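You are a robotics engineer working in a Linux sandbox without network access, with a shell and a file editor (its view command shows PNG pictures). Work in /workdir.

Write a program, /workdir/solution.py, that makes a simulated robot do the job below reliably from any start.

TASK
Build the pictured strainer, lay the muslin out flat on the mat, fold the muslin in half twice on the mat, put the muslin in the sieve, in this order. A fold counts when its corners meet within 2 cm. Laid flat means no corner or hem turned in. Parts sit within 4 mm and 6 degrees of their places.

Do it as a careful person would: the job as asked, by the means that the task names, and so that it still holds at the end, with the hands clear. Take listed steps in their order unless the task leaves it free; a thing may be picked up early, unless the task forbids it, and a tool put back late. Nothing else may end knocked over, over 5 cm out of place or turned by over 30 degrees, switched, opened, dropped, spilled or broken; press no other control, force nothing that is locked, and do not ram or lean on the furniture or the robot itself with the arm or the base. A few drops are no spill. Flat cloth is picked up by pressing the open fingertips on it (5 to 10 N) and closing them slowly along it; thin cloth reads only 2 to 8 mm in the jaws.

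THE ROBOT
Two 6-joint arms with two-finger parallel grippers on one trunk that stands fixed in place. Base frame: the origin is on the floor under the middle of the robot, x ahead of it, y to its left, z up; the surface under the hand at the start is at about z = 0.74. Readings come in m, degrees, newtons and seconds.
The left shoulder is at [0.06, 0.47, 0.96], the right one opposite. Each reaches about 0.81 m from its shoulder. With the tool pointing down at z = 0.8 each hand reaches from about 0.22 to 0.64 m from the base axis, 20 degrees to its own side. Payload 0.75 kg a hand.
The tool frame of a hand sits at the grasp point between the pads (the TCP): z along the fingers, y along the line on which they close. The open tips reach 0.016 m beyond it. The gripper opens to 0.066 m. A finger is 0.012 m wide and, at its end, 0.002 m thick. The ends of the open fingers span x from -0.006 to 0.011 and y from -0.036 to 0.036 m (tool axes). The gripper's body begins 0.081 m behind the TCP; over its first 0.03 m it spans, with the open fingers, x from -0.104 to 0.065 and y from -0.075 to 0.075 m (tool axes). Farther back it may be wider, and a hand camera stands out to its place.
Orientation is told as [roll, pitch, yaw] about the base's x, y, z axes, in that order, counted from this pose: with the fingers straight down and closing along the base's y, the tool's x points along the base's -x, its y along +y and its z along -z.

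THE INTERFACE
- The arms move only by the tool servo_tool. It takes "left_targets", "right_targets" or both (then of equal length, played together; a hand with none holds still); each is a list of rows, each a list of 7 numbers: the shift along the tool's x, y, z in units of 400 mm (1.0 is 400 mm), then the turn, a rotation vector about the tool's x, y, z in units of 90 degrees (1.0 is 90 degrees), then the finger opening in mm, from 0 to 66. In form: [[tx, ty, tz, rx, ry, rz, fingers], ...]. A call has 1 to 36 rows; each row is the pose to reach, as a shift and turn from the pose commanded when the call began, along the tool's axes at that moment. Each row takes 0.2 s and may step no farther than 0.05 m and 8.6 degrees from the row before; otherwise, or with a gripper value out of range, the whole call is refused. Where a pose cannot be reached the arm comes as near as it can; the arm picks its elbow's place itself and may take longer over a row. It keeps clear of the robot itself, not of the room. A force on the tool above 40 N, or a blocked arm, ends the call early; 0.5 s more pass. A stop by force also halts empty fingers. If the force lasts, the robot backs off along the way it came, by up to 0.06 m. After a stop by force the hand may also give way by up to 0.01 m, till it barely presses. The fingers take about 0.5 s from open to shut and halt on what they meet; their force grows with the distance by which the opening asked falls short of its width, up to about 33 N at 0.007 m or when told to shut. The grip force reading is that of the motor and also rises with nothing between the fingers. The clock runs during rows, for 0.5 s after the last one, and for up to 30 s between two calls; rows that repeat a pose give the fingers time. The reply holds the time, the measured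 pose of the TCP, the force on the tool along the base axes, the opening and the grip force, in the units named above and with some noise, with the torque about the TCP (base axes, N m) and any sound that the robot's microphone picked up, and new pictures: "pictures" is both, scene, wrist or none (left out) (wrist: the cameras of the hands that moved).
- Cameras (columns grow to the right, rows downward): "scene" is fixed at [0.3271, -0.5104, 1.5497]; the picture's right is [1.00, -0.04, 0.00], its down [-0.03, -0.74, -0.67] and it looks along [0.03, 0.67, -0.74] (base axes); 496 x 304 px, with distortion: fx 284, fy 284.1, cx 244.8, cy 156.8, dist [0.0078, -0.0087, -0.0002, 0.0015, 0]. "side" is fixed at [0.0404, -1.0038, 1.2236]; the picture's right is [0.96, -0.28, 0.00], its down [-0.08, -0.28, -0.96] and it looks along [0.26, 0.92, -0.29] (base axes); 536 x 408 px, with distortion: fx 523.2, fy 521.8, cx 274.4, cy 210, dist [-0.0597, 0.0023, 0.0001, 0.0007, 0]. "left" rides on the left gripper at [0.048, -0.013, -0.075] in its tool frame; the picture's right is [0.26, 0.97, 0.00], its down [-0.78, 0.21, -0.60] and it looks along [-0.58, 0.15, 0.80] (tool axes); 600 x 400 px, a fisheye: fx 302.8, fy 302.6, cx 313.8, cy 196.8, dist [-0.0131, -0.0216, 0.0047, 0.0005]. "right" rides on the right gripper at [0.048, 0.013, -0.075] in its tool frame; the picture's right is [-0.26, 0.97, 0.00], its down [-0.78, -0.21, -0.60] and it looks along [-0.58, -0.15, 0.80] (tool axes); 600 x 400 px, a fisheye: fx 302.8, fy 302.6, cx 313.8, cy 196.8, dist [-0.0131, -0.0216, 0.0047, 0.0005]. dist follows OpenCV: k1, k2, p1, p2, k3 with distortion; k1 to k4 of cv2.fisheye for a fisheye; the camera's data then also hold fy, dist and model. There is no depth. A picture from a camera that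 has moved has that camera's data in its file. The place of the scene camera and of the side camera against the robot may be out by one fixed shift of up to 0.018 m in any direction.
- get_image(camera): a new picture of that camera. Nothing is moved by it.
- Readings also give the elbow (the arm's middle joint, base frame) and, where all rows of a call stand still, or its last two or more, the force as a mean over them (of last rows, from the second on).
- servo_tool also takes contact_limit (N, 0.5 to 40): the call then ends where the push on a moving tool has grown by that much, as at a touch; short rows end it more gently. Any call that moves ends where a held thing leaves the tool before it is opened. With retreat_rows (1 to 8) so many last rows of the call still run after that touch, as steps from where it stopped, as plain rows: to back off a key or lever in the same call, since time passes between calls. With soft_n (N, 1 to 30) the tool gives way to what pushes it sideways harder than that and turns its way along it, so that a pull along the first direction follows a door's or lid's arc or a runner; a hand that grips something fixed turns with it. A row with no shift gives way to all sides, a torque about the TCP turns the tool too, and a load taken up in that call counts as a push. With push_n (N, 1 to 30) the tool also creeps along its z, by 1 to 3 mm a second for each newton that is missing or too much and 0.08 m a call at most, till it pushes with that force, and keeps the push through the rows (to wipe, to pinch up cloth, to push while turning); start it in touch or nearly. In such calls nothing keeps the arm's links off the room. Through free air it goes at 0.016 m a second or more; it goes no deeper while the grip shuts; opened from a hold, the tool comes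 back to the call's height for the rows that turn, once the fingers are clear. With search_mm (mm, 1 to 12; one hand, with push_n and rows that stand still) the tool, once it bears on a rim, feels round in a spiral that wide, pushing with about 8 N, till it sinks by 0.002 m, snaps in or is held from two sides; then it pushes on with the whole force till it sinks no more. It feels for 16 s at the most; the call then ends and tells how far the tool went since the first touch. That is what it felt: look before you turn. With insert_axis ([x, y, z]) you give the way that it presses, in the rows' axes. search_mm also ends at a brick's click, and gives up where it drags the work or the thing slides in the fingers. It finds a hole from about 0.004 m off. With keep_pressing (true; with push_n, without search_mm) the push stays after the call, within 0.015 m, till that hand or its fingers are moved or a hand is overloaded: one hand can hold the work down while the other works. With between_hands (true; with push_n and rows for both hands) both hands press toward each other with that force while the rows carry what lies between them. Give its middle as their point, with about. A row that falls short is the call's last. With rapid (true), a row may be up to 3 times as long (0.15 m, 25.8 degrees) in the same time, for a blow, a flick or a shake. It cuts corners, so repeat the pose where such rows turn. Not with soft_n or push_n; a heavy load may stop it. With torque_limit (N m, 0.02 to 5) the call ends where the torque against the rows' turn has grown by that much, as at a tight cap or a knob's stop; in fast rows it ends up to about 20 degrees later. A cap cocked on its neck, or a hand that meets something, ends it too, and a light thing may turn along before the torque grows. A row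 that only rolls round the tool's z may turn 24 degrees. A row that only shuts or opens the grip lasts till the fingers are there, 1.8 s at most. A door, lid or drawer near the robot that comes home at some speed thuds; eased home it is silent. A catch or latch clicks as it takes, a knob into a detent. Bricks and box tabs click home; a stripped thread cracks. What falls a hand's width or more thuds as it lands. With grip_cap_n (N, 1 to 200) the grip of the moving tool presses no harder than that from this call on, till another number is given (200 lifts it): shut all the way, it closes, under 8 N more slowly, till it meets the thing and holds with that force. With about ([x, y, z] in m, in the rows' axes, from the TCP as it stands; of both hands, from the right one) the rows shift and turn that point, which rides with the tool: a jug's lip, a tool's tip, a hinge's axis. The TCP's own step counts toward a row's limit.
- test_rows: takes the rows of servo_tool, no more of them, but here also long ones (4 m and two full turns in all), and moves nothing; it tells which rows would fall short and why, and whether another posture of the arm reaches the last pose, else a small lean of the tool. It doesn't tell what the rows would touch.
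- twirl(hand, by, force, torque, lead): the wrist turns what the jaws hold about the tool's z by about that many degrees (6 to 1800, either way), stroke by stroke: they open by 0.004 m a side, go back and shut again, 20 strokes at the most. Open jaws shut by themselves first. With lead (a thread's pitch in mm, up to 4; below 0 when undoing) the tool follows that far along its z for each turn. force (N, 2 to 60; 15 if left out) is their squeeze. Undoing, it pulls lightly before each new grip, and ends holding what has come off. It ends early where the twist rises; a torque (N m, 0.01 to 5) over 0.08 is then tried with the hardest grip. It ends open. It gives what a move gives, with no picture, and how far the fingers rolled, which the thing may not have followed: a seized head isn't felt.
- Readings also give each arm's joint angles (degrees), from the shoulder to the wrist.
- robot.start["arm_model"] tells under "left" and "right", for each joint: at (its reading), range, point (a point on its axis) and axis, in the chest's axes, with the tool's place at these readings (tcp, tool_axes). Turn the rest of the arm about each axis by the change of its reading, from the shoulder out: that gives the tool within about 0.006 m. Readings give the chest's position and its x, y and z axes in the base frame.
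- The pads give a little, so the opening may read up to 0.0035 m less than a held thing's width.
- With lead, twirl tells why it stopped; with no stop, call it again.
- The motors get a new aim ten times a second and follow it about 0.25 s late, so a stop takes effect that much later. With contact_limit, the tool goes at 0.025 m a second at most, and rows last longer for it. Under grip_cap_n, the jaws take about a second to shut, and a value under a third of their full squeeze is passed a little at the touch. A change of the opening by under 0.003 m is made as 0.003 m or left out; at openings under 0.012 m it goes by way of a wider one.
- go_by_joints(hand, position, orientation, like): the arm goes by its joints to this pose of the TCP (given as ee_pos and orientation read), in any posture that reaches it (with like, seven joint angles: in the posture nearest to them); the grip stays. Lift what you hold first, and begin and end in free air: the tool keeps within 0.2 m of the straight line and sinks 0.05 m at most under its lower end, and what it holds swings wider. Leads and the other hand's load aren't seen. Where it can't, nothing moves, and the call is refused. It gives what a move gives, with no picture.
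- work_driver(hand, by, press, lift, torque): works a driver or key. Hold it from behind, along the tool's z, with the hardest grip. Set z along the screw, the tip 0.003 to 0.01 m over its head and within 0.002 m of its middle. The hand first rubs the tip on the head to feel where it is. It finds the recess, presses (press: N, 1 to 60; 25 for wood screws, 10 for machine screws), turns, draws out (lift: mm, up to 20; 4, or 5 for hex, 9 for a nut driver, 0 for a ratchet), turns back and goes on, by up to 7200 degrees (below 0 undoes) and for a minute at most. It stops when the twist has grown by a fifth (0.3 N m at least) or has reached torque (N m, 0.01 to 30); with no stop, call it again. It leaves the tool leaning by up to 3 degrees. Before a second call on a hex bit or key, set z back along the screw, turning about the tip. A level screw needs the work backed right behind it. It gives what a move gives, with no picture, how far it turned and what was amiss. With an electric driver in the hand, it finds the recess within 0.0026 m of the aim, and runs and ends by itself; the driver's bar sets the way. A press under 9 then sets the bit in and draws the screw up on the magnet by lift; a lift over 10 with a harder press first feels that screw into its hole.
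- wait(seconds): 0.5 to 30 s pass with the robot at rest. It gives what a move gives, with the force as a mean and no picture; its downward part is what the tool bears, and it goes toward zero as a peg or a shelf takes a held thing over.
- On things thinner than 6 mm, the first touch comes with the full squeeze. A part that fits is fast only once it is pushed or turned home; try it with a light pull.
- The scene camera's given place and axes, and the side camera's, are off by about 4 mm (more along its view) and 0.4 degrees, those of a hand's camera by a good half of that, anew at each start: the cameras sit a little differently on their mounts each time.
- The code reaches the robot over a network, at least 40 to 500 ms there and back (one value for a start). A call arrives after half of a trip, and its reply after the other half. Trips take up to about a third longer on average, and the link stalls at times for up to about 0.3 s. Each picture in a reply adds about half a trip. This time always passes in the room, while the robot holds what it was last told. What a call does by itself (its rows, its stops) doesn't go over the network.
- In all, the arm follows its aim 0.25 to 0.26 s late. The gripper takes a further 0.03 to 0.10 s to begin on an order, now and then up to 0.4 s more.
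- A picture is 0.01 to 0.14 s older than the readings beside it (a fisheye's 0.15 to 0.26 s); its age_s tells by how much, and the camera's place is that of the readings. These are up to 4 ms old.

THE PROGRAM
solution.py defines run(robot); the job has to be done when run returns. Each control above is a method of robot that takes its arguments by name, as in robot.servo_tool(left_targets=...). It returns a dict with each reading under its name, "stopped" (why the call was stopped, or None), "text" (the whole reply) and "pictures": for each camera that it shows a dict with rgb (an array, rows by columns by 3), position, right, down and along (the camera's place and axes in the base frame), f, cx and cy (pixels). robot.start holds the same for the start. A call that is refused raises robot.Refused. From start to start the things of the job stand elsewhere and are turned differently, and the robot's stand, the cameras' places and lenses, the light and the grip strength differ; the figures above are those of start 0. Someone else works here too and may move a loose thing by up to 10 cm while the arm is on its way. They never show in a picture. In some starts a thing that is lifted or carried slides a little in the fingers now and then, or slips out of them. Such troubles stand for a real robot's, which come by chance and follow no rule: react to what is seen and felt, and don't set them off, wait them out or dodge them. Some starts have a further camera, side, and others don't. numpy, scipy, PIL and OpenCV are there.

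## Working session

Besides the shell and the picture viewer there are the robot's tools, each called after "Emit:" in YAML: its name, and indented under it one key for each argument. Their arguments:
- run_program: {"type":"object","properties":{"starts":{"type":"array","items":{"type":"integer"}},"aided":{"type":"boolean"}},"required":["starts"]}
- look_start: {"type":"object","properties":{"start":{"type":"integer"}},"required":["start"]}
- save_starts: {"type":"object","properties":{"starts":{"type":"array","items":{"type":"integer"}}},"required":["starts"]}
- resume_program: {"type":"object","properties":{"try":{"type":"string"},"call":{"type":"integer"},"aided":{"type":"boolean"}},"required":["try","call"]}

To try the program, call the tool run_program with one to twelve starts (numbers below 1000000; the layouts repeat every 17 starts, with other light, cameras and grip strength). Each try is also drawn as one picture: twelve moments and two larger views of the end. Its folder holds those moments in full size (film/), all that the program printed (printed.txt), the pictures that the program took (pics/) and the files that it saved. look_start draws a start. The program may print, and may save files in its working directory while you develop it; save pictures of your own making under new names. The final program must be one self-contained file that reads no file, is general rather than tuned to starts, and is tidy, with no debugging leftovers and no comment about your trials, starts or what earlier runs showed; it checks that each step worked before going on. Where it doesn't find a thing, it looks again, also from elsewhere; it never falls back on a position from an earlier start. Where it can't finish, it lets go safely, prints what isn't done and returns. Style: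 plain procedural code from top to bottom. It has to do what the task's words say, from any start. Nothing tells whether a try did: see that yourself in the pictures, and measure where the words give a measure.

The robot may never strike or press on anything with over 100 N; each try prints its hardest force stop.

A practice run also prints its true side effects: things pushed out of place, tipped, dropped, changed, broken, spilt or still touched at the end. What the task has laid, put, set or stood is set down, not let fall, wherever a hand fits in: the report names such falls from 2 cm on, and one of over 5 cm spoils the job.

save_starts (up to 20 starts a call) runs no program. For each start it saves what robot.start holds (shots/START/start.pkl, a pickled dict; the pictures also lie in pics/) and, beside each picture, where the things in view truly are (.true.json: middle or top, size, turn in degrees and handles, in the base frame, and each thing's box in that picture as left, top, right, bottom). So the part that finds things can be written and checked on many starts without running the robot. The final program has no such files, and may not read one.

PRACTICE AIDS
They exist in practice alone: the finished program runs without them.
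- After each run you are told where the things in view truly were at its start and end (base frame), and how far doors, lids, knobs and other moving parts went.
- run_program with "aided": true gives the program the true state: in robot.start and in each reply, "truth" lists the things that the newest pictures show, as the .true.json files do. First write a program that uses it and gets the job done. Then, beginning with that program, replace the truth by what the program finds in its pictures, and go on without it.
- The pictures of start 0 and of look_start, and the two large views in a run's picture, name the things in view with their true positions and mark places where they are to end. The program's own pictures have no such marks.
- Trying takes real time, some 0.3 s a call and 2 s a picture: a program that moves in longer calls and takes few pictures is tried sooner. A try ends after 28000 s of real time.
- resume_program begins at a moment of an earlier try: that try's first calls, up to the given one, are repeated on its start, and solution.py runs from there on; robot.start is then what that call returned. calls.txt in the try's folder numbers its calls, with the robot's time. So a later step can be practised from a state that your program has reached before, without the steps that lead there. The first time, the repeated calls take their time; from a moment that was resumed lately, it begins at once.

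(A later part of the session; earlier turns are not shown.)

```bash
cd /workdir; wc -l src/*; cat src/60_cloth.py src/63_pinch.py
```

```text
    99 src/10_geom.py
   262 src/20_arm.py
   175 src/30_vision.py
   104 src/35_filter.py
   161 src/40_space.py
    51 src/45_map.py
   130 src/50_things.py
   145 src/52_find.py
   279 src/55_build.py
   175 src/60_cloth.py
   144 src/63_pinch.py
   223 src/65_handle.py
   193 src/70_fold.py
    21 src/80_main.py
  2162 total


# ---------------------------------------------------------------- seeing the muslin

SIDE = 0.24


def cloth_cells(w, view):
    """Which cells show muslin in this view, and which can be judged at all."""
    colour, seen = overhead(without_surroundings(w, view), MAT_TOP + 0.001)
    mat = place_of(w, "mat")
    on_mat, off_mat = covered(mat, MAT_HALF - 0.005, MAT_HALF - 0.005), ~covered(mat, MAT_HALF + 0.005, MAT_HALF + 0.005)
    red, blueness = colour[..., 0], colour[..., 2] - colour[..., 0]
    if (seen & off_mat).sum() < 200:
        blue, table_red = 60.0, 180.0
    else:
        blue = np.percentile(blueness[seen & off_mat], 65)
        table_red = np.median(red[seen & off_mat & (blueness > 0.6 * blue)])
    dark = table_red / 1.36
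    if (seen & on_mat).sum() > 2000:
        dark = min(np.percentile(red[seen & on_mat], 15) * 1.05, dark * 1.15)
    white = np.percentile(red[seen], 99.5) if seen.any() else 255.0
    pale = blueness < 0.42 * blue
    bright = red > dark + max(0.4 * (white - dark), 0.2 * dark)
    cloth = np.where(on_mat, bright, pale & np.where(off_mat, red > 0.6 * dark, bright))
    arm = cv2.dilate((red < 0.6 * dark).astype(np.uint8), disc(2)) > 0
    beside = MAP_XY[..., 1] < w["cloth_limit"]
    return cloth, seen & ~arm & beside & (on_mat | (table_red < 232) & (MAP_XY[..., 0] > TABLE_EDGE))


def find_cloth(w, views):
    """The muslin's outline as all these views agree on it, or None."""
    votes = [cloth_cells(w, view) for view in views]
    judged = np.any([seen for _, seen in votes], 0)
    mask = tidy(np.all([cloth | ~seen for cloth, seen in votes], 0) & judged)
    for area, points in patches(mask):
        cells = tuple(np.round((points - MAP_START) / CELL).astype(int).T)
        cut = cv2.dilate(np.pad(~judged, 1, constant_values=True).astype(np.uint8), disc(3))[1:-1, 1:-1][cells] > 0
        if 0.08 < area / SIDE ** 2 < 1.25 and cut.mean() < 0.45 and np.ptp(points, axis=0).max() < 1.6 * SIDE:
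            return {"outline": evenly(points), "share": area / SIDE ** 2, "cut": points[cut],
                    "middle": np.r_[middle_of(points), MAT_TOP]}
    return None


def middle_of(points):
    moments = cv2.moments(points.astype(np.float32))
    return np.array([moments["m10"], moments["m01"]]) / moments["m00"]


def evenly(points, step=0.002):
    """A closed outline, smoothed and cut into equal steps."""
    points = sum(np.roll(points, k, 0) for k in (-1, 0, 1)) / 3
    closed = np.vstack([points, points[:1]])
    length = np.r_[0, np.cumsum(np.linalg.norm(np.diff(closed, axis=0), axis=1))]
    return np.stack([np.interp(np.arange(0, length[-1], step), length, closed[:, k]) for k in (0, 1)], 1)


def fit_line(points):
    """A point on the best line, its direction along the points' order, and their scatter about it."""
    middle = points.mean(0)
    _, sizes, axes = np.linalg.svd(points - middle, full_matrices=False)
    return middle, axes[0] * np.sign(axes[0] @ (points[-1] - points[0])), sizes[1] / np.sqrt(len(points))


def cross2(a, b):
    return a[..., 0] * b[..., 1] - a[..., 1] * b[..., 0]


def jutting_points(cloth):
    """The places where the outline juts out, each with the way into the cloth and how much it is like a true corner."""
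    outline, found = cloth["outline"], []
    before, after = unit(outline - np.roll(outline, 9, 0)), unit(np.roll(outline, -9, 0) - outline)
    turn = np.arctan2(cross2(before, after), (before * after).sum(1))
    for k in np.flatnonzero((turn > 0.45) & (turn >= np.max([np.roll(turn, k) for k in range(-9, 10)], 0))):
        if len(cloth["cut"]) and np.linalg.norm(cloth["cut"] - outline[k], axis=1).min() < 0.008:
            continue
        _, first, rough_first = fit_line(np.roll(outline, -k, 0)[-20:-2])
        _, second, rough_second = fit_line(np.roll(outline, -k, 0)[3:21])
        angle = np.arctan2(cross2(first, second), first @ second)
        likeness = np.exp(-((angle - np.pi / 2) / 0.4) ** 2 - (max(rough_first, rough_second) / 0.003) ** 2
                          - (max(angle - turn[k], 0) / 0.5) ** 2)
        found.append({"point": np.r_[outline[k], MAT_TOP], "inward": bearing(after[k] - before[k] + second - first),
                      "turn": turn[k], "likeness": likeness, "index": k})
    return found


def four_sides(cloth):
    """The corners of the four-sided figure that fits the outline best, counter-clockwise, and the outline's worst miss."""
    outline = cloth["outline"]
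    corners = cv2.boxPoints(cv2.minAreaRect(outline.astype(np.float32))).astype(float)
    corners = corners if cross2(corners[1] - corners[0], corners[2] - corners[1]) > 0 else corners[::-1]
    for _ in range(2):
        sides = np.roll(corners, -1, 0) - corners
        depth = cross2(unit(sides), outline[:, None] - corners)
        along = ((outline[:, None] - corners) * sides).sum(2) / (sides ** 2).sum(1)
        lines = []
        for k in range(4):
            own = (np.abs(depth).argmin(1) == k) & (np.abs(along[:, k] - 0.5) < 0.4)
            if own.sum() < 8:
                return corners, 1.0
            lines.append(fit_line(outline[own][np.argsort(along[own, k])])[:2])
        corners = np.array([a + u * cross2(b - a, v) / cross2(u, v) for (a, u), (b, v) in zip(lines[-1:] + lines, lines)])
    depth = cross2(unit(np.roll(corners, -1, 0) - corners), outline[:, None] - corners)
    missing = np.linalg.norm(outline[:, None] - corners, axis=2).min(0)
    return corners, max(np.abs(depth.min(1)).max(), 0.7 * missing.max())


def corner_gaps(cloth):
    """The corners of the whole square that fits the outline best, and how far the outline falls short of each."""
    corners = four_sides(cloth)[0]
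    spokes = ((corners - corners.mean(0)) @ [1, 1j] * (-1j) ** np.arange(4)).sum()
    ideal = (SIDE + 0.002) / np.sqrt(2) * spokes / abs(spokes) * 1j ** np.arange(4)
    ideal = corners.mean(0) + np.c_[ideal.real, ideal.imag]
    return ideal, np.array([max(-depth_in(cloth, corner), 0.0) for corner in ideal])


def side_lengths(corners):
    return np.linalg.norm(np.roll(corners, -1, 0) - corners, axis=1)


def depth_in(cloth, point):
    """How far a point lies inside the muslin's outline."""
    return cv2.pointPolygonTest(1000 * cloth["outline"].astype(np.float32), (1000 * point[0], 1000 * point[1]), True) / 1000


def on_mat_by(w, point):
    """How far a point lies inside the mat's edge."""
    return MAT_HALF - np.abs(apply(inv(place_of(w, "mat")), [point[0], point[1], MAT_TOP])[:2]).max()


def has_folds(cloth, count):
    """Whether the outline is that of the muslin lying flat, or truly folded in half once or twice."""
    corners, miss = four_sides(cloth)
    sides = np.sort(side_lengths(corners))
    if count == 0:
        return cloth["share"] > 0.98 and corner_gaps(cloth)[1].max() < 0.007 and sides[0] > SIDE - 0.01
    over = sides - (SIDE / 2, SIDE / 2, SIDE / count, SIDE / count)
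    return miss < 0.012 and over.min() > -0.016 and over.max() < 0.016


def look_at_cloth(w, target):
    """Find the muslin near the target, with both cameras if both hands reach there."""
    views, mat_seen = [], on_mat_by(w, target) < 0
    loosen(w, "mat", 0.004, 0.025)
    for turn, distance in ((1.75, 0.42), (0.2, 0.38), (-1.0, 0.38)):
        poses = {hand: watch_pose(w, hand, target, -SIDES[hand] * turn, distance, 0.42 if turn > 1 else 0.0) for hand in HANDS}
        if turn < 1 or target[1] < -0.15 or poses["left"] is None:
            poses["left"] = park(w, "left")
        if poses["right"] is None:
            poses["right"] = park(w, "right")
        new = watch(w, poses)
        views += new
        mat_seen = any([observe(w, view, "mat", mat_shape) for view in new]) or mat_seen
        if not mat_seen and len(views) > 1:
            mat_seen = locate(w, "mat", views, MAT_TOP, 0.0004)
        cloth = find_cloth(w, views)
        if cloth is not None and len(cloth["cut"]) < 8:
            break
        if cloth is not None:
            target = cloth["middle"]
    return cloth


def search_cloth(w):
    """Find the muslin: on the mat or where the hands last left it, else anywhere on the free part of the table."""
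    mat = place_of(w, "mat")[:3, 3]
    beside = [np.r_[x, y, MAT_TOP] for x, y in ((0.52, -0.22), (0.34, -0.26), (0.46, -0.46), (0.6, 0.02))]
    first = [mat] if w["on_mat"] else []
    for target in first + beside + [mat]:
        cloth = look_at_cloth(w, target)
        if cloth is not None:
            w["on_mat"] = on_mat_by(w, cloth["middle"]) > -0.04
            print("seen", round(cloth["share"], 3), four_sides(cloth)[1], side_lengths(four_sides(cloth)[0]), "gaps", (corner_gaps(cloth)[1] * 1e3).round(), len(cloth["cut"])); cloth_state(w, "seen")  # DEV
            return cloth
    raise GiveUp("cannot find the muslin")


# ---------------------------------------------------------------- pinching the muslin
# A style tells where the outer and the inner finger start and where they meet, counted inward from the muslin's edge.
# A scoop sweeps the outer finger along the mat against the inner one, and takes all layers by a short tab;
# a ridge has both fingers on the cloth, and gathers its top layer alone.

SCOOP, WIDE_SCOOP, RIDGE = (-0.007, 0.021, 0.021), (-0.009, 0.035, 0.035), (0.006, 0.048, 0.027)
PINCH_PUSH, SCOOP_TILT, HEM_INSET = 7.0, 0.06, 0.008


def level_pose(w, hand, spot, yaw, wrist):
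    """The pose with both fingertips level on the spot that leans most nearly as `wrist` tells, and its cost; or None."""
    for pitch in sorted(np.radians(np.arange(-50, 51, 5)), key=lambda pitch: abs(pitch - wrist @ heading(yaw))):
        T = raised(at_tip(tool_axes(yaw, pitch), spot), 0.006 * abs(np.sin(pitch)))
        if fits(w, hand, T, 0.008) and fits(w, hand, raised(T, 0.04), 0.008):
            return (pitch / 0.6) ** 2 + 0.1 * wrap(yaw - outward(w, hand, spot)) ** 2, T
    return None


def grasps_at(w, hand, edge, way, style, wrist=np.zeros(3)):
    """The ways for a hand to pinch in this style from the edge point inward along `way`: its poses open and shut."""
    outer, inner, meet = style
    spot = edge + (outer + inner) / 2 * way
    spot[2] = (MAT_TOP if on_mat_by(w, edge + inner * way) > 0 else TABLE) + 0.001
    level = (on_mat_by(w, edge + outer * way) > 0) == (spot[2] > MAT_TOP)
    tilt = 0.0 if outer > 0 else SCOOP_TILT if level else SCOOP_TILT / 2
    found = []
    for cost, T in filter(None, (level_pose(w, hand, spot, bearing(way) + flip, wrist) for flip in (-np.pi / 2, np.pi / 2))):
        T = at_tip(rot(np.cross(way, UP) * tilt) @ T[:3, :3], tip_of(T))
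        found.append({"cost": cost, "way": way, "style": style, "pose": T, "held": shifted(T, (meet - (outer + inner) / 2) * way)})
    return found


def closing_pose(grasp, opening):
    return between(grasp["held"], grasp["pose"], opening / opening_for(grasp))


def on_one_level(w, edge, way, style):
    """Whether the mat's edge leaves the fingers free to close in this style."""
    outer, inner = (on_mat_by(w, edge + far * way) for far in style[:2])
    return max(outer, inner) < -0.006 or inner > 0.006 and outer > (0.001 if style[0] > 0 else -0.016)


def edge_grasps(w, hand, cloth, point, way, style):
    """The ways for a hand to pinch the muslin's edge near a point, closing along `way`."""
    for aside in sorted(np.arange(-0.024, 0.025, 0.002), key=abs):
        track = [point + aside * np.cross(UP, way) + far * way for far in np.arange(-0.01, 0.02, 0.001)]
        edge = next((spot for spot in track if depth_in(cloth, spot) > 0.0005), None)
        if edge is None or depth_in(cloth, edge + style[1] * way) < HEM_INSET:
            continue
        for extra, own in enumerate([style] + [tuple(np.add(RIDGE, deeper)) for deeper in np.arange(0.0, 0.035, 0.006)]):
            if on_one_level(w, edge, way, own):
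                return [dict(grasp, cost=grasp["cost"] + 20 * abs(aside) + 0.6 * extra + (extra > 0))
                        for grasp in grasps_at(w, hand, edge, way, own)]
        break
    return []


def widened(grasp):
    """The grasp to try where this one came up empty."""
    outer, inner, meet = grasp["style"]
    style = WIDE_SCOOP if outer < 0 else (outer - 0.007, inner + 0.007, meet)
    return dict(grasp, style=style, pose=shifted(grasp["pose"], (style[0] + style[1] - outer - inner) / 2 * grasp["way"]),
                held=shifted(grasp["held"], (style[2] - meet) * grasp["way"]))


def opening_for(grasp):
    return 1000 * (grasp["style"][1] - grasp["style"][0])


def holds_cloth(w, hand):
    return w[hand]["opening"] > 0.0008


def close_on_cloth(w, grasps):
    """Press the open fingertips down, close them slowly, and lift a little."""
    touch_down(w, {hand: grasp["pose"] for hand, grasp in grasps.items()})
    press(w, PINCH_PUSH, {hand: [opening_for(grasp)] for hand, grasp in grasps.items()})
    for h, g in grasps.items(): print('pressed', h, g["style"], miss_of(w, h, g["pose"], TIP) * 1e3, w[h]['force'], np.degrees(split_turn(w[h], g["pose"])).round())  # DEV
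    goals, grips = {}, {}
    for hand, grasp in grasps.items():
        grips[hand] = [*np.linspace(opening_for(grasp), 13.0, 6), 0.0, 0.0, 0.0]
        sunk = miss_of(w, hand, grasp["pose"], TIP)[2]
        goals[hand] = [raised(closing_pose(grasp, grip), sunk) for grip in grips[hand][1:7]]
    if not move_hands(w, goals, step=0.012, grip=grips, forces=dict.fromkeys(grasps, -PINCH_PUSH * UP)):
        press(w, PINCH_PUSH, dict.fromkeys(grasps, [0.0] * 2))
    for h, g in grasps.items(): print('shut', h, w[h]['opening'], miss_of(w, h, g["held"], TIP) * 1e3, w[h]['force'])  # DEV
    for _ in range(3):
        if move_hands(w, {hand: [raised(grasp["held"], 0.025)] for hand, grasp in grasps.items()}, step=0.012, grip=0.0):
            break
    print('lifted', [w[h]['opening'] for h in grasps])  # DEV
    regain_aims(w, grasps)


def come_over(w, poses, grips):
    """Bring these hands down to just above their poses, with the other one out of the way."""
    for hand in HANDS:
        if hand not in poses and np.linalg.norm(miss_of(w, hand, park(w, hand))) > 0.03:
            travel(w, {hand: park(w, hand)})
    travel(w, {hand: raised(T, 0.08) for hand, T in poses.items()}, {hand: [raised(T, 0.014)] for hand, T in poses.items()},
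           grip=grips, learn=True)


def pinch(w, grasps):
    """Take the muslin with these grasps, widening those that come up empty; tell whether all hands hold it."""
    come_over(w, {hand: grasp["pose"] for hand, grasp in grasps.items()},
              {hand: [opening_for(grasp)] for hand, grasp in grasps.items()})
    close_on_cloth(w, grasps)
    empty = {hand: widened(grasp) for hand, grasp in grasps.items() if not holds_cloth(w, hand)}
    if empty and clearance(w, {hand: grasp["pose"] for hand, grasp in empty.items()}) > 0:
        grasps.update(empty)
        move_hands(w, {hand: [raised(grasp["pose"], 0.016)] for hand, grasp in empty.items()},
                   grip={hand: [opening_for(grasp)] for hand, grasp in empty.items()})
        close_on_cloth(w, empty)
    if all(holds_cloth(w, hand) for hand in grasps):
        return True
    move_hands(w, {hand: [raised(grasp["held"], 0.003)] for hand, grasp in grasps.items()}, step=0.012)
    let_go(w, {hand: -grasp["way"] for hand, grasp in grasps.items()})
    return False


def carry(w, routes, step):
    """Take the muslin along the routes; if it slips, go on with what is still held. Tell whether it all arrived."""
    if not move_hands(w, routes, step=step) and any(holds_cloth(w, hand) for hand in routes):
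        regain_aims(w, routes)
        move_hands(w, {hand: route[-1:] for hand, route in routes.items()}, step=step)
    return all(holds_cloth(w, hand) for hand in routes)


def let_go(w, aways, stroke=0.03, force=0.0, poses=None):
    """Open the fingers and stroke them off the muslin, each hand its own way, so that the tab it held lies down."""
    poses = poses or {hand: tool(w, hand) for hand in aways}
    set_grips(w, aways, 16.0)
    ends = {}
    for hand, away in aways.items():
        steps = [shifted(poses[hand], share * stroke * away) for share in (1.0, 0.75, 0.5, 0.25, 0.0)]
        ends[hand] = next((T for T in steps if fits(w, hand, T, 0.002)), steps[-1])
    for goals, options in (({hand: [T] for hand, T in ends.items()}, {"step": 0.008, "forces": dict.fromkeys(ends, -force * UP)}),
                           ({hand: [raised(T, 0.07)] for hand, T in ends.items()}, {})):
        for _ in range(3):
            if move_hands(w, goals, grip=16.0, **options):
                break
        print("stroked", *[(h, miss_of(w, h, goals[h][0], TIP) * 1e3, w[h]["force"]) for h in goals]) if options else 0  # DEV
```

```bash
cd /workdir; cat src/65_handle.py src/70_fold.py src/80_main.py
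```

```text
# ---------------------------------------------------------------- laying the muslin out

IRON = 2.5
SMOOTHING, SMOOTH_PUSH = (0.001, 0.059, 0.059), 4.0


def staleness(w, jut):
    """1 for a point where a hand lately let go or failed, else 0."""
    return float(any(np.linalg.norm((jut["point"] - point)[:2]) < 0.05 for point in w["held_at"]))


def trail_route(w, hand, T):
    """Poses that lift the muslin from the pinch at T and trail it down across the mat, toward the hand's side; or None."""
    along, yaw = np.array([0.0, SIDES[hand], 0.0]), split_turn(w[hand], T)[2]
    for nearer in np.arange(0.0, 0.1, 0.015):
        middle = place_of(w, "mat")[:3, 3] + [-0.6 * nearer, -0.025, 0.0]
        points = [tip_of(T) + UP * 0.25, middle + (nearer - 0.13) * along + UP * (0.35 - nearer),
                  middle + (nearer - 0.13) * along + UP * (0.27 - nearer), middle + 0.09 * along + UP * 0.05,
                  middle + 0.12 * along + UP * 0.006]
        route = [hold_pose(w, hand, point, yaw) for point in points]
        if all(step is not None for step in route):
            return route
    return None


def draw_out(w, cloth):
    """Lift the muslin by one point of its outline, and lay it out lengthwise over the mat."""
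    options = [(jut["turn"] + 2 * jut["likeness"] - 0.3 * (grasp["cost"] + skew ** 2) - staleness(w, jut)
                + w["chance"].uniform(0, 0.2), hand, grasp, jut)
               for hand in HANDS for jut in jutting_points(cloth) for skew in (0.0, 0.5, -0.5)
               for grasp in edge_grasps(w, hand, cloth, jut["point"], heading(jut["inward"] + skew), SCOOP)]
    for _, hand, grasp, jut in sorted(options, key=lambda option: -option[0]):
        route = trail_route(w, hand, grasp["held"])
        if route is not None:
            w["held_at"], w["doubled"] = [jut["point"]], False
            if pinch(w, {hand: grasp}):
                carry(w, {hand: route}, 0.035)
                w["held_at"], w["on_mat"] = [], True
                let_go(w, {hand: np.array([0.0, SIDES[hand], 0.0])})
            return


def lay_frame(w):
    mat = place_of(w, "mat")
    return upright(*mat[:3, 3], wrap(yaw_of(mat), np.pi / 2))


def lay_route(w, hand, plan, grasp, width):
    """A hand's poses from holding the muslin up, `width` from the other hand, to having trailed it down; or None."""
    inset = abs(cross2(plan["span"], tip_of(grasp["held"]) - plan["pair"][hand]["point"]))
    end = SIDE / 2 - min(inset, 0.025) if plan["hem"] else 0.07
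    across = min(width / 2 - 0.008, 0.108) - (hand == "right") * width
    yaw = split_turn(w[hand], grasp["held"])[2] + plan["swing"]
    route = [hold_pose(w, hand, apply(lay_frame(w), [plan["way"] * (end - behind), across, height]), yaw)
             for behind, height in ((0.27, 0.27), (0.235, 0.19), (0.065, 0.045), (0.0, 0.003))]
    return route if all(T is not None and abs(split_turn(w[hand], T)[2] - yaw) < 1 for T in route) else None


def plan_spread(w, cloth, pair, hem, flip):
    """How both hands pinch these two points and lay the muslin down, the same side up unless `flip`; or None."""
    span = pair["left"]["point"] - pair["right"]["point"]
    plan = {"pair": pair, "hem": hem, "span": unit(span), "swing": wrap(yaw_of(lay_frame(w)) + np.pi / 2 - bearing(span)),
            "way": np.sign(cross2(span, cloth["middle"] - pair["right"]["point"])) * (-1 if flip else 1)}
    skews = (0.0, 0.3, -0.3) if flip else (0.4, -0.4, 0.0, 0.8, 1.2, 1.57)
    options = {hand: [dict(grasp, cost=grasp["cost"] + 2 * (skew - skews[0]) ** 2) for skew in skews
                      for grasp in edge_grasps(w, hand, cloth, pair[hand]["point"], -SIDES[hand] * heading(
                          bearing(span) - SIDES[hand] * plan["way"] * skew), pair[hand]["style"])] for hand in HANDS}
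    tried = 0
    for both in sorted(((a, b) for a in options["left"] for b in options["right"]), key=lambda p: p[0]["cost"] + p[1]["cost"]):
        grasps = dict(zip(HANDS, both))
        held = {hand: grasp["held"] for hand, grasp in grasps.items()}
        if any(grasp.get("useless") for grasp in both) or clearance(w, held) < 0.006:
            continue
        width = np.linalg.norm(tip_of(held["left"]) - tip_of(held["right"]))
        routes = {hand: lay_route(w, hand, plan, grasps[hand], width) for hand in HANDS}
        for hand in HANDS:
            grasps[hand]["useless"] = routes[hand] is None
        if all(routes.values()):
            routes = {hand: [raised(held[hand], 0.17)] + routes[hand] for hand in HANDS}
            if tightest(w, held, routes) > 0.003:
                return dict(plan, grasps=grasps, routes=routes, cost=both[0]["cost"] + both[1]["cost"] + 0.5 * plan["swing"] ** 2)
            tried += 1
            if tried > 4:
                break
    return None


def choose_spread(w, cloth, flip):
    """The plan for the two points of the outline that are most like the ends of one hem, or None."""
    juts, outline, pairs = jutting_points(cloth), cloth["outline"], []
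    for jut in juts:
        layered = cloth["share"] < 0.7 and not staleness(w, jut) and w["doubled"]
        jut["style"] = RIDGE if layered else SCOOP
    for first in juts:
        for second in juts:
            span = second["point"] - first["point"]
            length, count = np.linalg.norm(span), (second["index"] - first["index"]) % len(outline)
            if length < 0.15 or count > len(outline) / 2:
                continue
            bulge = np.abs(cross2(unit(span), np.roll(outline, -first["index"], 0)[:count] - first["point"][:2])).max()
            hem = bulge < 0.018 and 0.19 < length < 0.262
            stale = staleness(w, first), staleness(w, second)
            score = (first["likeness"] + second["likeness"] + 0.3 * (first["turn"] + second["turn"]) + 4 * length
                     + hem * (1 + 2 * max(first["likeness"], second["likeness"])) - 0.3 * sum(stale) - 4 * min(stale)
                     + w["chance"].uniform(0, 0.2))
            pairs += [(score, dict(zip(HANDS, pair)), hem) for pair in ((first, second), (second, first))
                      if pair[0]["point"][1] - pair[1]["point"][1] > -0.06]
    best = None
    for score, pair, hem in sorted(pairs, key=lambda pair: -pair[0]):
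        if best is not None and score < best["score"]:
            break
        plan = plan_spread(w, cloth, pair, hem, flip)
        if plan is not None and (best is None or score - 0.3 * plan["cost"] > best["score"]):
            best = dict(plan, score=score - 0.3 * plan["cost"])
    return best


def hands_apart(w):
    return np.linalg.norm(tip_of(tool(w, "left")) - tip_of(tool(w, "right")))


def draw_taut(w, poses, step):
    """Move the hands apart from these poses until they lag."""
    along = tip_of(poses["left"]) - tip_of(poses["right"])
    for extra in np.arange(step, 0.25, step):
        move_hands(w, {hand: [shifted(poses[hand], SIDES[hand] * unit(along) * extra / 2)] for hand in HANDS}, step=0.012)
        lag = np.linalg.norm(along) + extra - hands_apart(w)
        print("stretch", round(hands_apart(w), 4), round(lag * 1e3, 1), w["left"]["opening"], w["right"]["opening"])  # DEV
        if lag > 0.007 or hands_apart(w) > 1.3 * SIDE or not all(holds_cloth(w, hand) for hand in HANDS):
            break


def spread_out(w, plan):
    """Lift the muslin with both hands, draw it taut, and trail it down on the mat."""
    grasps, routes = plan["grasps"], plan["routes"]
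    w["held_at"] = [jut["point"] for jut in plan["pair"].values()]
    if not pinch(w, grasps):
        return
    held = carry(w, {hand: routes[hand][:2] for hand in HANDS}, 0.035)
    if held:
        draw_taut(w, {hand: routes[hand][1] for hand in HANDS}, 0.014 if plan["hem"] else 0.022)
        w["doubled"] = hands_apart(w) > SIDE - 0.01
        plan["hem"] = not w["doubled"] and (plan["hem"] or hands_apart(w) > 0.18)
        taut = {hand: lay_route(w, hand, plan, grasps[hand], hands_apart(w) - 0.004) for hand in HANDS}
        routes = taut if all(taut.values()) else routes
    cloth_state(w, "hanging")  # DEV
    held = carry(w, {hand: routes[hand][-4:] for hand in HANDS}, 0.024)
    cloth_state(w, "down")  # DEV
    w["held_at"] = [tip_of(tool(w, hand)) for hand in HANDS]
    let_go(w, {hand: -rot(UP * plan["swing"]) @ grasps[hand]["way"] for hand in HANDS}, 0.036, IRON * held,
           {hand: routes[hand][-1] for hand in HANDS})


def smoothing_stroke(w, corner, inward):
    """The best way to pin the muslin near a corner with one finger and stroke out over it with the other, or None."""
    options = []
    for hand in HANDS:
        for skew in (0.0, 0.35, -0.35, 0.65, -0.65):
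            way = rot(UP * skew) @ inward
            edge = corner + 0.009 * (inward - way)
            options += [(grasp["cost"] + 2 * skew ** 2 + 0.2 * SIDES[hand] * inward[1], hand, grasp)
                        for grasp in grasps_at(w, hand, edge, way, SMOOTHING)
                        if fits(w, hand, shifted(grasp["pose"], -0.008 * way), 0.006)]
    return min(options, key=lambda option: option[0])[1:] if options else None


def smooth_corners(w, strokes):
    """Press the shut fingertips on the muslin and open them, so that the outer ones lay its corners down."""
    shut = {hand: closing_pose(grasp, 4.0) for hand, grasp in strokes.items()}
    come_over(w, shut, dict.fromkeys(strokes, [4.0]))
    touch_down(w, shut)
    goals, grips = {}, [*np.linspace(4.0, 58.0, 9)[1:], OPEN]
    for hand, grasp in strokes.items():
        sunk = miss_of(w, hand, shut[hand], TIP)[2]
        goals[hand] = [raised(closing_pose(grasp, grip), sunk) for grip in grips]
    move_hands(w, goals, step=0.03, grip=dict.fromkeys(strokes, grips + [OPEN] * 3),
               forces={hand: -SMOOTH_PUSH * (UP + 0.3 * grasp["way"]) for hand, grasp in strokes.items()})
    print("smoothed", *[(h, miss_of(w, h, goals[h][-1], TIP) * 1e3, w[h]["force"]) for h in goals])  # DEV
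    rise(w, strokes, 0.06)


def smooth_out(w, corners):
    """Stroke down those corners of the spread muslin that a hand can reach, two at a time where there is room."""
    corners = np.c_[corners, np.full(4, MAT_TOP)]
    strokes = [stroke for corner in sorted(corners, key=lambda corner: corner[0])
               if (stroke := smoothing_stroke(w, corner, unit(corners.mean(0) - corner)))]
    print("strokes", [(h, g["pose"][:2, 3].round(2), round(g["cost"], 1)) for h, g in strokes])  # DEV
    while strokes:
        now = dict([strokes.pop(0)])
        if strokes and strokes[0][0] not in now:
            both = {**now, strokes[0][0]: strokes[0][1]}
            if clearance(w, {hand: grasp["held"] for hand, grasp in both.items()}) > 0.005:
                now = dict(both, **dict([strokes.pop(0)]))
        smooth_corners(w, now)
        cloth_state(w, "smoothed")  # DEV


def lay_flat(w, cloth):
    """Work on the muslin until it lies flat on the mat, and give its outline."""
    smoothed = False
    for _ in range(24):
        corners, gaps = corner_gaps(cloth)
        spread_wide = cloth["share"] > 0.94 and gaps.max() < 0.03
        on_mat = min(on_mat_by(w, corner) for corner in corners) > -0.004
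        if smoothed and on_mat and has_folds(cloth, 0):
            return cloth
        if spread_wide and on_mat and not smoothed:
            smooth_out(w, corners)
            smoothed, w["held_at"] = True, []
        else:
            plan = None
            if cloth["middle"][1] > place_of(w, "mat")[1, 3] - 0.2:
                plan = smoothed and choose_spread(w, cloth, True) or choose_spread(w, cloth, False)
            if plan: print("plan", round(plan["score"], 1), plan["hem"], plan["way"], "flip" * smoothed)  # DEV
            if plan:
                spread_out(w, plan)
            else:
                draw_out(w, cloth)
            smoothed = False
        cloth = search_cloth(w)
    raise GiveUp("the muslin does not lie flat")


# ---------------------------------------------------------------- folding

MIDDLE_RIDGE, END_SCOOP, CORNER_SCOOP = (0.001, 0.045, 0.023), (-0.008, 0.035, 0.035), (-0.008, 0.028, 0.028)
TAUT, FOLD_SHORT = 0.002, 0.006


def turning_route(w, hand, grasp, start, goal):
    """Poses that turn the edge pinched at `start` over onto `goal`, ending with the fingers pointing back; or None."""
    way, first, route = grasp["way"], tip_of(grasp["held"]), []
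    span = goal - start - (2 * (first - start) @ way + FOLD_SHORT) * way
    for share in np.linspace(0.1, 1.0, 10):
        height = 0.012 * share + 0.38 * (span @ way) * np.sin(np.pi * share)
        back = rot(np.cross(UP, way) * grasp["back"] * np.clip(2 * share - 0.7, 0.0, 1.0))
        route.append(at_tip(back @ grasp["held"][:3, :3], first + span * (1 - np.cos(np.pi * share)) / 2 + UP * height))
    return route if all(fits(w, hand, T, 0.003) for T in route[::-1]) else None


def end_turns(w, start, goal):
    """The ways to scoop up an end of the doubled muslin at `start` and turn it over: (cost, hand, grasp)."""
    way, turns = unit(goal - start), []
    for hand in HANDS if on_one_level(w, start, way, END_SCOOP) else ():
        for lean in (0.0, -0.17, -0.35, 0.17, -0.5):
            for grasp in grasps_at(w, hand, start, way, END_SCOOP, lean * heading(outward(w, hand, start))):
                backs = (back for back in np.arange(0.88, 0.4, -0.07) if turning_route(w, hand, dict(grasp, back=back), start, goal))
                if back := next(backs, None):
                    turns.append((grasp["cost"] - 3 * back, hand, dict(grasp, back=back)))
    return turns


def strip_places(w):
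    """Places on the mat for the doubled muslin, with x along it, from which a hand can fold it again with room to spare."""
    mat, options = place_of(w, "mat")[:3, 3], []
    for angle in np.radians([20, 30, 40]):
        for shift in ((0.0, 0.0), (0.0, 0.025), (0.012, 0.015), (0.0, 0.045)):
            place = upright(*mat, angle) @ pose(p=[*shift, 0.0])
            room = min(on_mat_by(w, corner) for corner in apply(place, rectangle(0.12, 0.06, 0, ANY, 0.06)[:, :3]))
            costs = [min([turn[0] for turn in end_turns(w, *apply(place, [[0.12 + more, y, 0], [more - 0.12, y, 0]]))] + [9.0])
                     for more, y in ((0.008, -0.02), (-0.008, 0.015))]
            options.append((sum(costs) + 100 * max(0.012 - room, 0) - 0.5 * angle, place))
    print("places", np.array([o[0] for o in options]).round(1) + 5.3)  # DEV
    return [place for _, place in sorted(options, key=lambda option: option[0])]


def middle_routes(w, hand, spot, middle, way, swing, end):
    """Ways for a hand to lift a point of the fold line, swing round, and trail both halves down: (cost, grasp, poses)."""
    trail, spoke = rot(UP * swing) @ way, (spot - middle) * (1 + TAUT / np.linalg.norm(spot - middle))
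    over = end - 0.19 * trail
    stages = [(middle + (over - middle) * share + UP * height, share) for share, height in ((0, 0.12), (1 / 3, 0.13), (2 / 3, 0.13))]
    stages += [(end - behind * trail + UP * height, 1.0) for behind, height in ((0.19, 0.13), (0.14, 0.098), (0.045, 0.04), (0.0, 0.008))]
    wrist, found = unit(spoke) * (0.3 if hand == "right" else 0.0), []
    for grasp in grasps_at(w, hand, spot - MIDDLE_RIDGE[2] * way, way, MIDDLE_RIDGE, wrist):
        yaw, route = split_turn(w[hand], grasp["pose"])[2], []
        for point, share in stages:
            T = hold_pose(w, hand, point + rot(UP * swing * share) @ spoke, yaw + swing * share, wrist @ heading(yaw))
            if T is None or abs(split_turn(w[hand], T)[2] - yaw - swing * share) > 1:
                break
            route.append(T)
        else:
            found.append((grasp["cost"] + max(tilt_of(T @ pose(DOWN)) for T in route), grasp, route))
    return found


def plan_first_fold(w, corners, place):
    """Both hands' grasps and routes that leave the doubled muslin at this place, and the way it is trailed; or None."""
    middles, plans = (corners + np.roll(corners, -1, 0)) / 2, []
    for left, right in zip(middles, np.roll(middles, 2, 0)):
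        swing = wrap(yaw_of(place) - bearing(left - right))
        for side in (1, -1) if abs(swing) < 1.7 else ():
            way, end = side * unit(np.cross(UP, left - right)), apply(place, [0.0, side * 0.055, 0.0])
            for inset in (0.14, 0.2):
                options = [middle_routes(w, hand, own + inset * (other - own), middles.mean(0), way, swing, end)
                           for hand, own, other in (("left", left, right), ("right", right, left))]
                plans += [(one[0] + other[0] + 3 * inset + 0.2 * abs(swing), side * place[:3, 1], {"left": one, "right": other})
                          for one in options[0] for other in options[1]]
    for _, trail, both in sorted(plans, key=lambda plan: plan[0]):
        grasps, routes = ({hand: both[hand][k] for hand in HANDS} for k in (1, 2))
        if tightest(w, {hand: grasps[hand]["pose"] for hand in HANDS}, routes) > 0.006:
            print("fold plan", round(_, 2), np.degrees(yaw_of(place)).round(), trail, [np.degrees(split_turn(w[h], T)).round() for h in HANDS for T in (grasps[h]["pose"], routes[h][-1])])  # DEV
            return grasps, routes, trail
    return None


def corners_of(cloth):
    return np.c_[four_sides(cloth)[0], np.full(4, MAT_TOP)]


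def fold_first(w, cloth):
    """Lift the flat muslin along its middle line, so that its halves hang together, and trail them down."""
    plan = next(filter(None, (plan_first_fold(w, corners_of(cloth), place) for place in strip_places(w))), None)
    if plan is None:
        return
    grasps, routes, w["closed_side"] = plan
    w["_way"] = grasps["left"]["way"]  # DEV
    if pinch(w, grasps):
        carry(w, {hand: routes[hand][:4] for hand in HANDS}, 0.025)
        cloth_state(w, "hanging")  # DEV
        carry(w, {hand: routes[hand][4:] for hand in HANDS}, 0.018)
        cloth_state(w, "down")  # DEV
        w["held_at"], w["doubled"] = [tip_of(tool(w, hand)) for hand in HANDS], True
        let_go(w, dict.fromkeys(HANDS, w["closed_side"]), 0.024)


def layer_left(w, hand, edge, way):
    """Whether the hand's camera still sees muslin lying where the edge was lifted from."""
    cloth, seen = cloth_cells(w, look(w, hand))
    zone = seen & covered(upright(*(edge + 0.014 * way), bearing(way)), 0.009, 0.04)
    print("zone", zone.sum(), (cloth & zone).sum())  # DEV
    return (cloth & zone).sum() > 0.2 * zone.sum()


def fold_second(w, cloth):
    """Scoop up both layers at one end of the doubled muslin, and turn them over onto the other end."""
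    corners, plans = corners_of(cloth), []
    for a, b, c, d in (np.roll(corners, -k, 0) for k in range(4)):
        share = 0.5 - 0.08 * np.sign((b - a) @ w["closed_side"])
        start, goal = a + share * (b - a), d + share * (c - d)
        if np.linalg.norm(goal - start) > 0.8 * SIDE:
            plans += [(*turn, start, goal) for turn in end_turns(w, start, goal)]
    if not plans:
        return
    _, hand, grasp, start, goal = min(plans, key=lambda plan: plan[0])
    grasps, way = {hand: grasp}, grasp["way"]
    print("end turn", hand, start, goal, np.degrees(split_turn(w[hand], grasp["pose"])).round(), grasp["back"])  # DEV
    if not pinch(w, grasps):
        return
    route = turning_route(w, hand, grasps[hand], start, goal) or turning_route(w, hand, grasp, start, goal)
    held = carry(w, {hand: route[:3]}, 0.014)
    cloth_state(w, "lifted")  # DEV
    if not held or layer_left(w, hand, start, way):
        carry(w, {hand: route[1::-1] + [shifted(grasps[hand]["held"], 0.003 * UP - 0.002 * way)]}, 0.014)
        let_go(w, {hand: -way}, 0.036, IRON, {hand: raised(grasps[hand]["held"], 0.003)})
        return
    carry(w, {hand: route[3:]}, 0.014)
    settle(w, hand, route[-1], 0.002, TIP, 1)
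    print("turned", miss_of(w, hand, route[-1], TIP) * 1e3, tip_of(route[-1]), w[hand]["opening"]); cloth_state(w, "down")  # DEV
    w["held_at"], w["closed_corner"] = [], w["closed_side"] - way
    set_grips(w, [hand], 12.0)
    move(w, hand, *(at_tip(rot(np.cross(way, UP) * back) @ route[-1][:3, :3], tip_of(route[-1]) + out * way + up * UP)
                    for out, up, back in ((0.034, 0.008, 0.19), (0.034, 0.06, 0.3))), step=0.014, grip=12.0)


def fold_muslin(w):
    """Lay the muslin out and fold it twice, starting over whenever a fold is not true; give its outline."""
    cloth = search_cloth(w)
    for _ in range(5):
        cloth = lay_flat(w, cloth)
        for count, fold in enumerate((fold_first, fold_second)):
            for _ in range(5):
                if has_folds(cloth, count):
                    fold(w, cloth)
                    cloth = search_cloth(w)
            if not has_folds(cloth, count + 1):
                break
        else:
            return cloth
    raise GiveUp("the muslin's corners do not meet")


def sieve_route(w, grasp):
    """The left hand's poses that take the hanging muslin over the sieve and trail it in, and the way it trails; or None."""
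    sieve, routes = place_of(w, "sieve"), []
    floor, first_yaw = sieve[:3, 3] - UP * 0.03, split_turn(w["left"], grasp["held"])[2]
    for way in (heading(yaw_of(sieve) + (k + 0.5) * np.pi / 2) for k in range(4)):
        yaw = first_yaw + wrap(bearing(way) - bearing(-grasp["way"]))
        points = [floor + way * ahead + UP * height for ahead, height in
                  ((-0.095, 0.205), (-0.095, 0.18), (-0.075, 0.14), (-0.02, 0.092), (0.035, 0.04), (0.06, 0.01))]
        route = [hold_pose(w, "left", np.r_[tip_of(grasp["held"])[:2], points[0][2]], first_yaw)]
        route += [hold_pose(w, "left", point, yaw, margin=-1.0) for point in points]
        if all(T is not None for T in route) and all(abs(split_turn(w["left"], T)[2] - yaw) < 1 for T in route[1:]):
            routes.append((abs(yaw - first_yaw) + 4 * tilt_of(route[-1] @ pose(DOWN)), route, way))
    return min(routes, key=lambda option: option[0])[1:] if routes else None


def put_in_sieve(w, cloth):
    """Scoop up the folded muslin by its closed corner and lay it in the sieve; tell whether it arrived."""
    corners = corners_of(cloth)
    corner = max(corners, key=lambda corner: corner @ w["closed_corner"])
    inward = unit(corners.mean(0) - corner)
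    for grasp in sorted(edge_grasps(w, "left", cloth, corner + 0.005 * inward, inward, CORNER_SCOOP), key=lambda grasp: grasp["cost"]):
        plan = sieve_route(w, grasp)
        if plan is not None and pinch(w, {"left": grasp}):
            route, way = plan
            held = carry(w, {"left": route[:1]}, 0.025) and carry(w, {"left": route[1:2]}, 0.025)
            cloth_state(w, "hanging")  # DEV
            held = held and carry(w, {"left": route[2:]}, 0.012)
            cloth_state(w, "down")  # DEV
            set_grips(w, ["left"], 14.0)
            drawn_back = shifted(tool(w, "left"), 0.012 * way + 0.012 * UP)
            move(w, "left", drawn_back, raised(drawn_back, 0.1), grip=14.0, step=0.014)
            return held
    return False


# ---------------------------------------------------------------- the job

def touch_mat(w, hands):
    frame = lay_frame(w)
    feel_height(w, {hand: hold_pose(w, hand, apply(frame, [-0.03, SIDES[hand] * 0.1, 0.0]), yaw_of(frame)) for hand in hands}, MAT_TOP)


def turn_to_mat(w):
    """Calibrate both arms on the mat, by sight and by touch."""
    for name in ["dish", "can", *POSTS]:
        w["blocks"].pop(name, None)
    w["cloth_limit"] = footprint("base", place_of(w, "base"))[:, 1].min()
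    recheck(w, "mat", 0.36)
    middle = place_of(w, "mat")[:3, 3]
    for turn, distance, least in ((1.0, 0.33, 0.55), (-1.75, 0.4, 0.42)):
        poses = {hand: watch_pose(w, hand, middle, SIDES[hand] * turn, distance, least) for hand in HANDS}
        for view in watch(w, {hand: T for hand, T in poses.items() if T is not None}):
            observe(w, view, "mat", mat_shape)
    touch_mat(w, HANDS)
```

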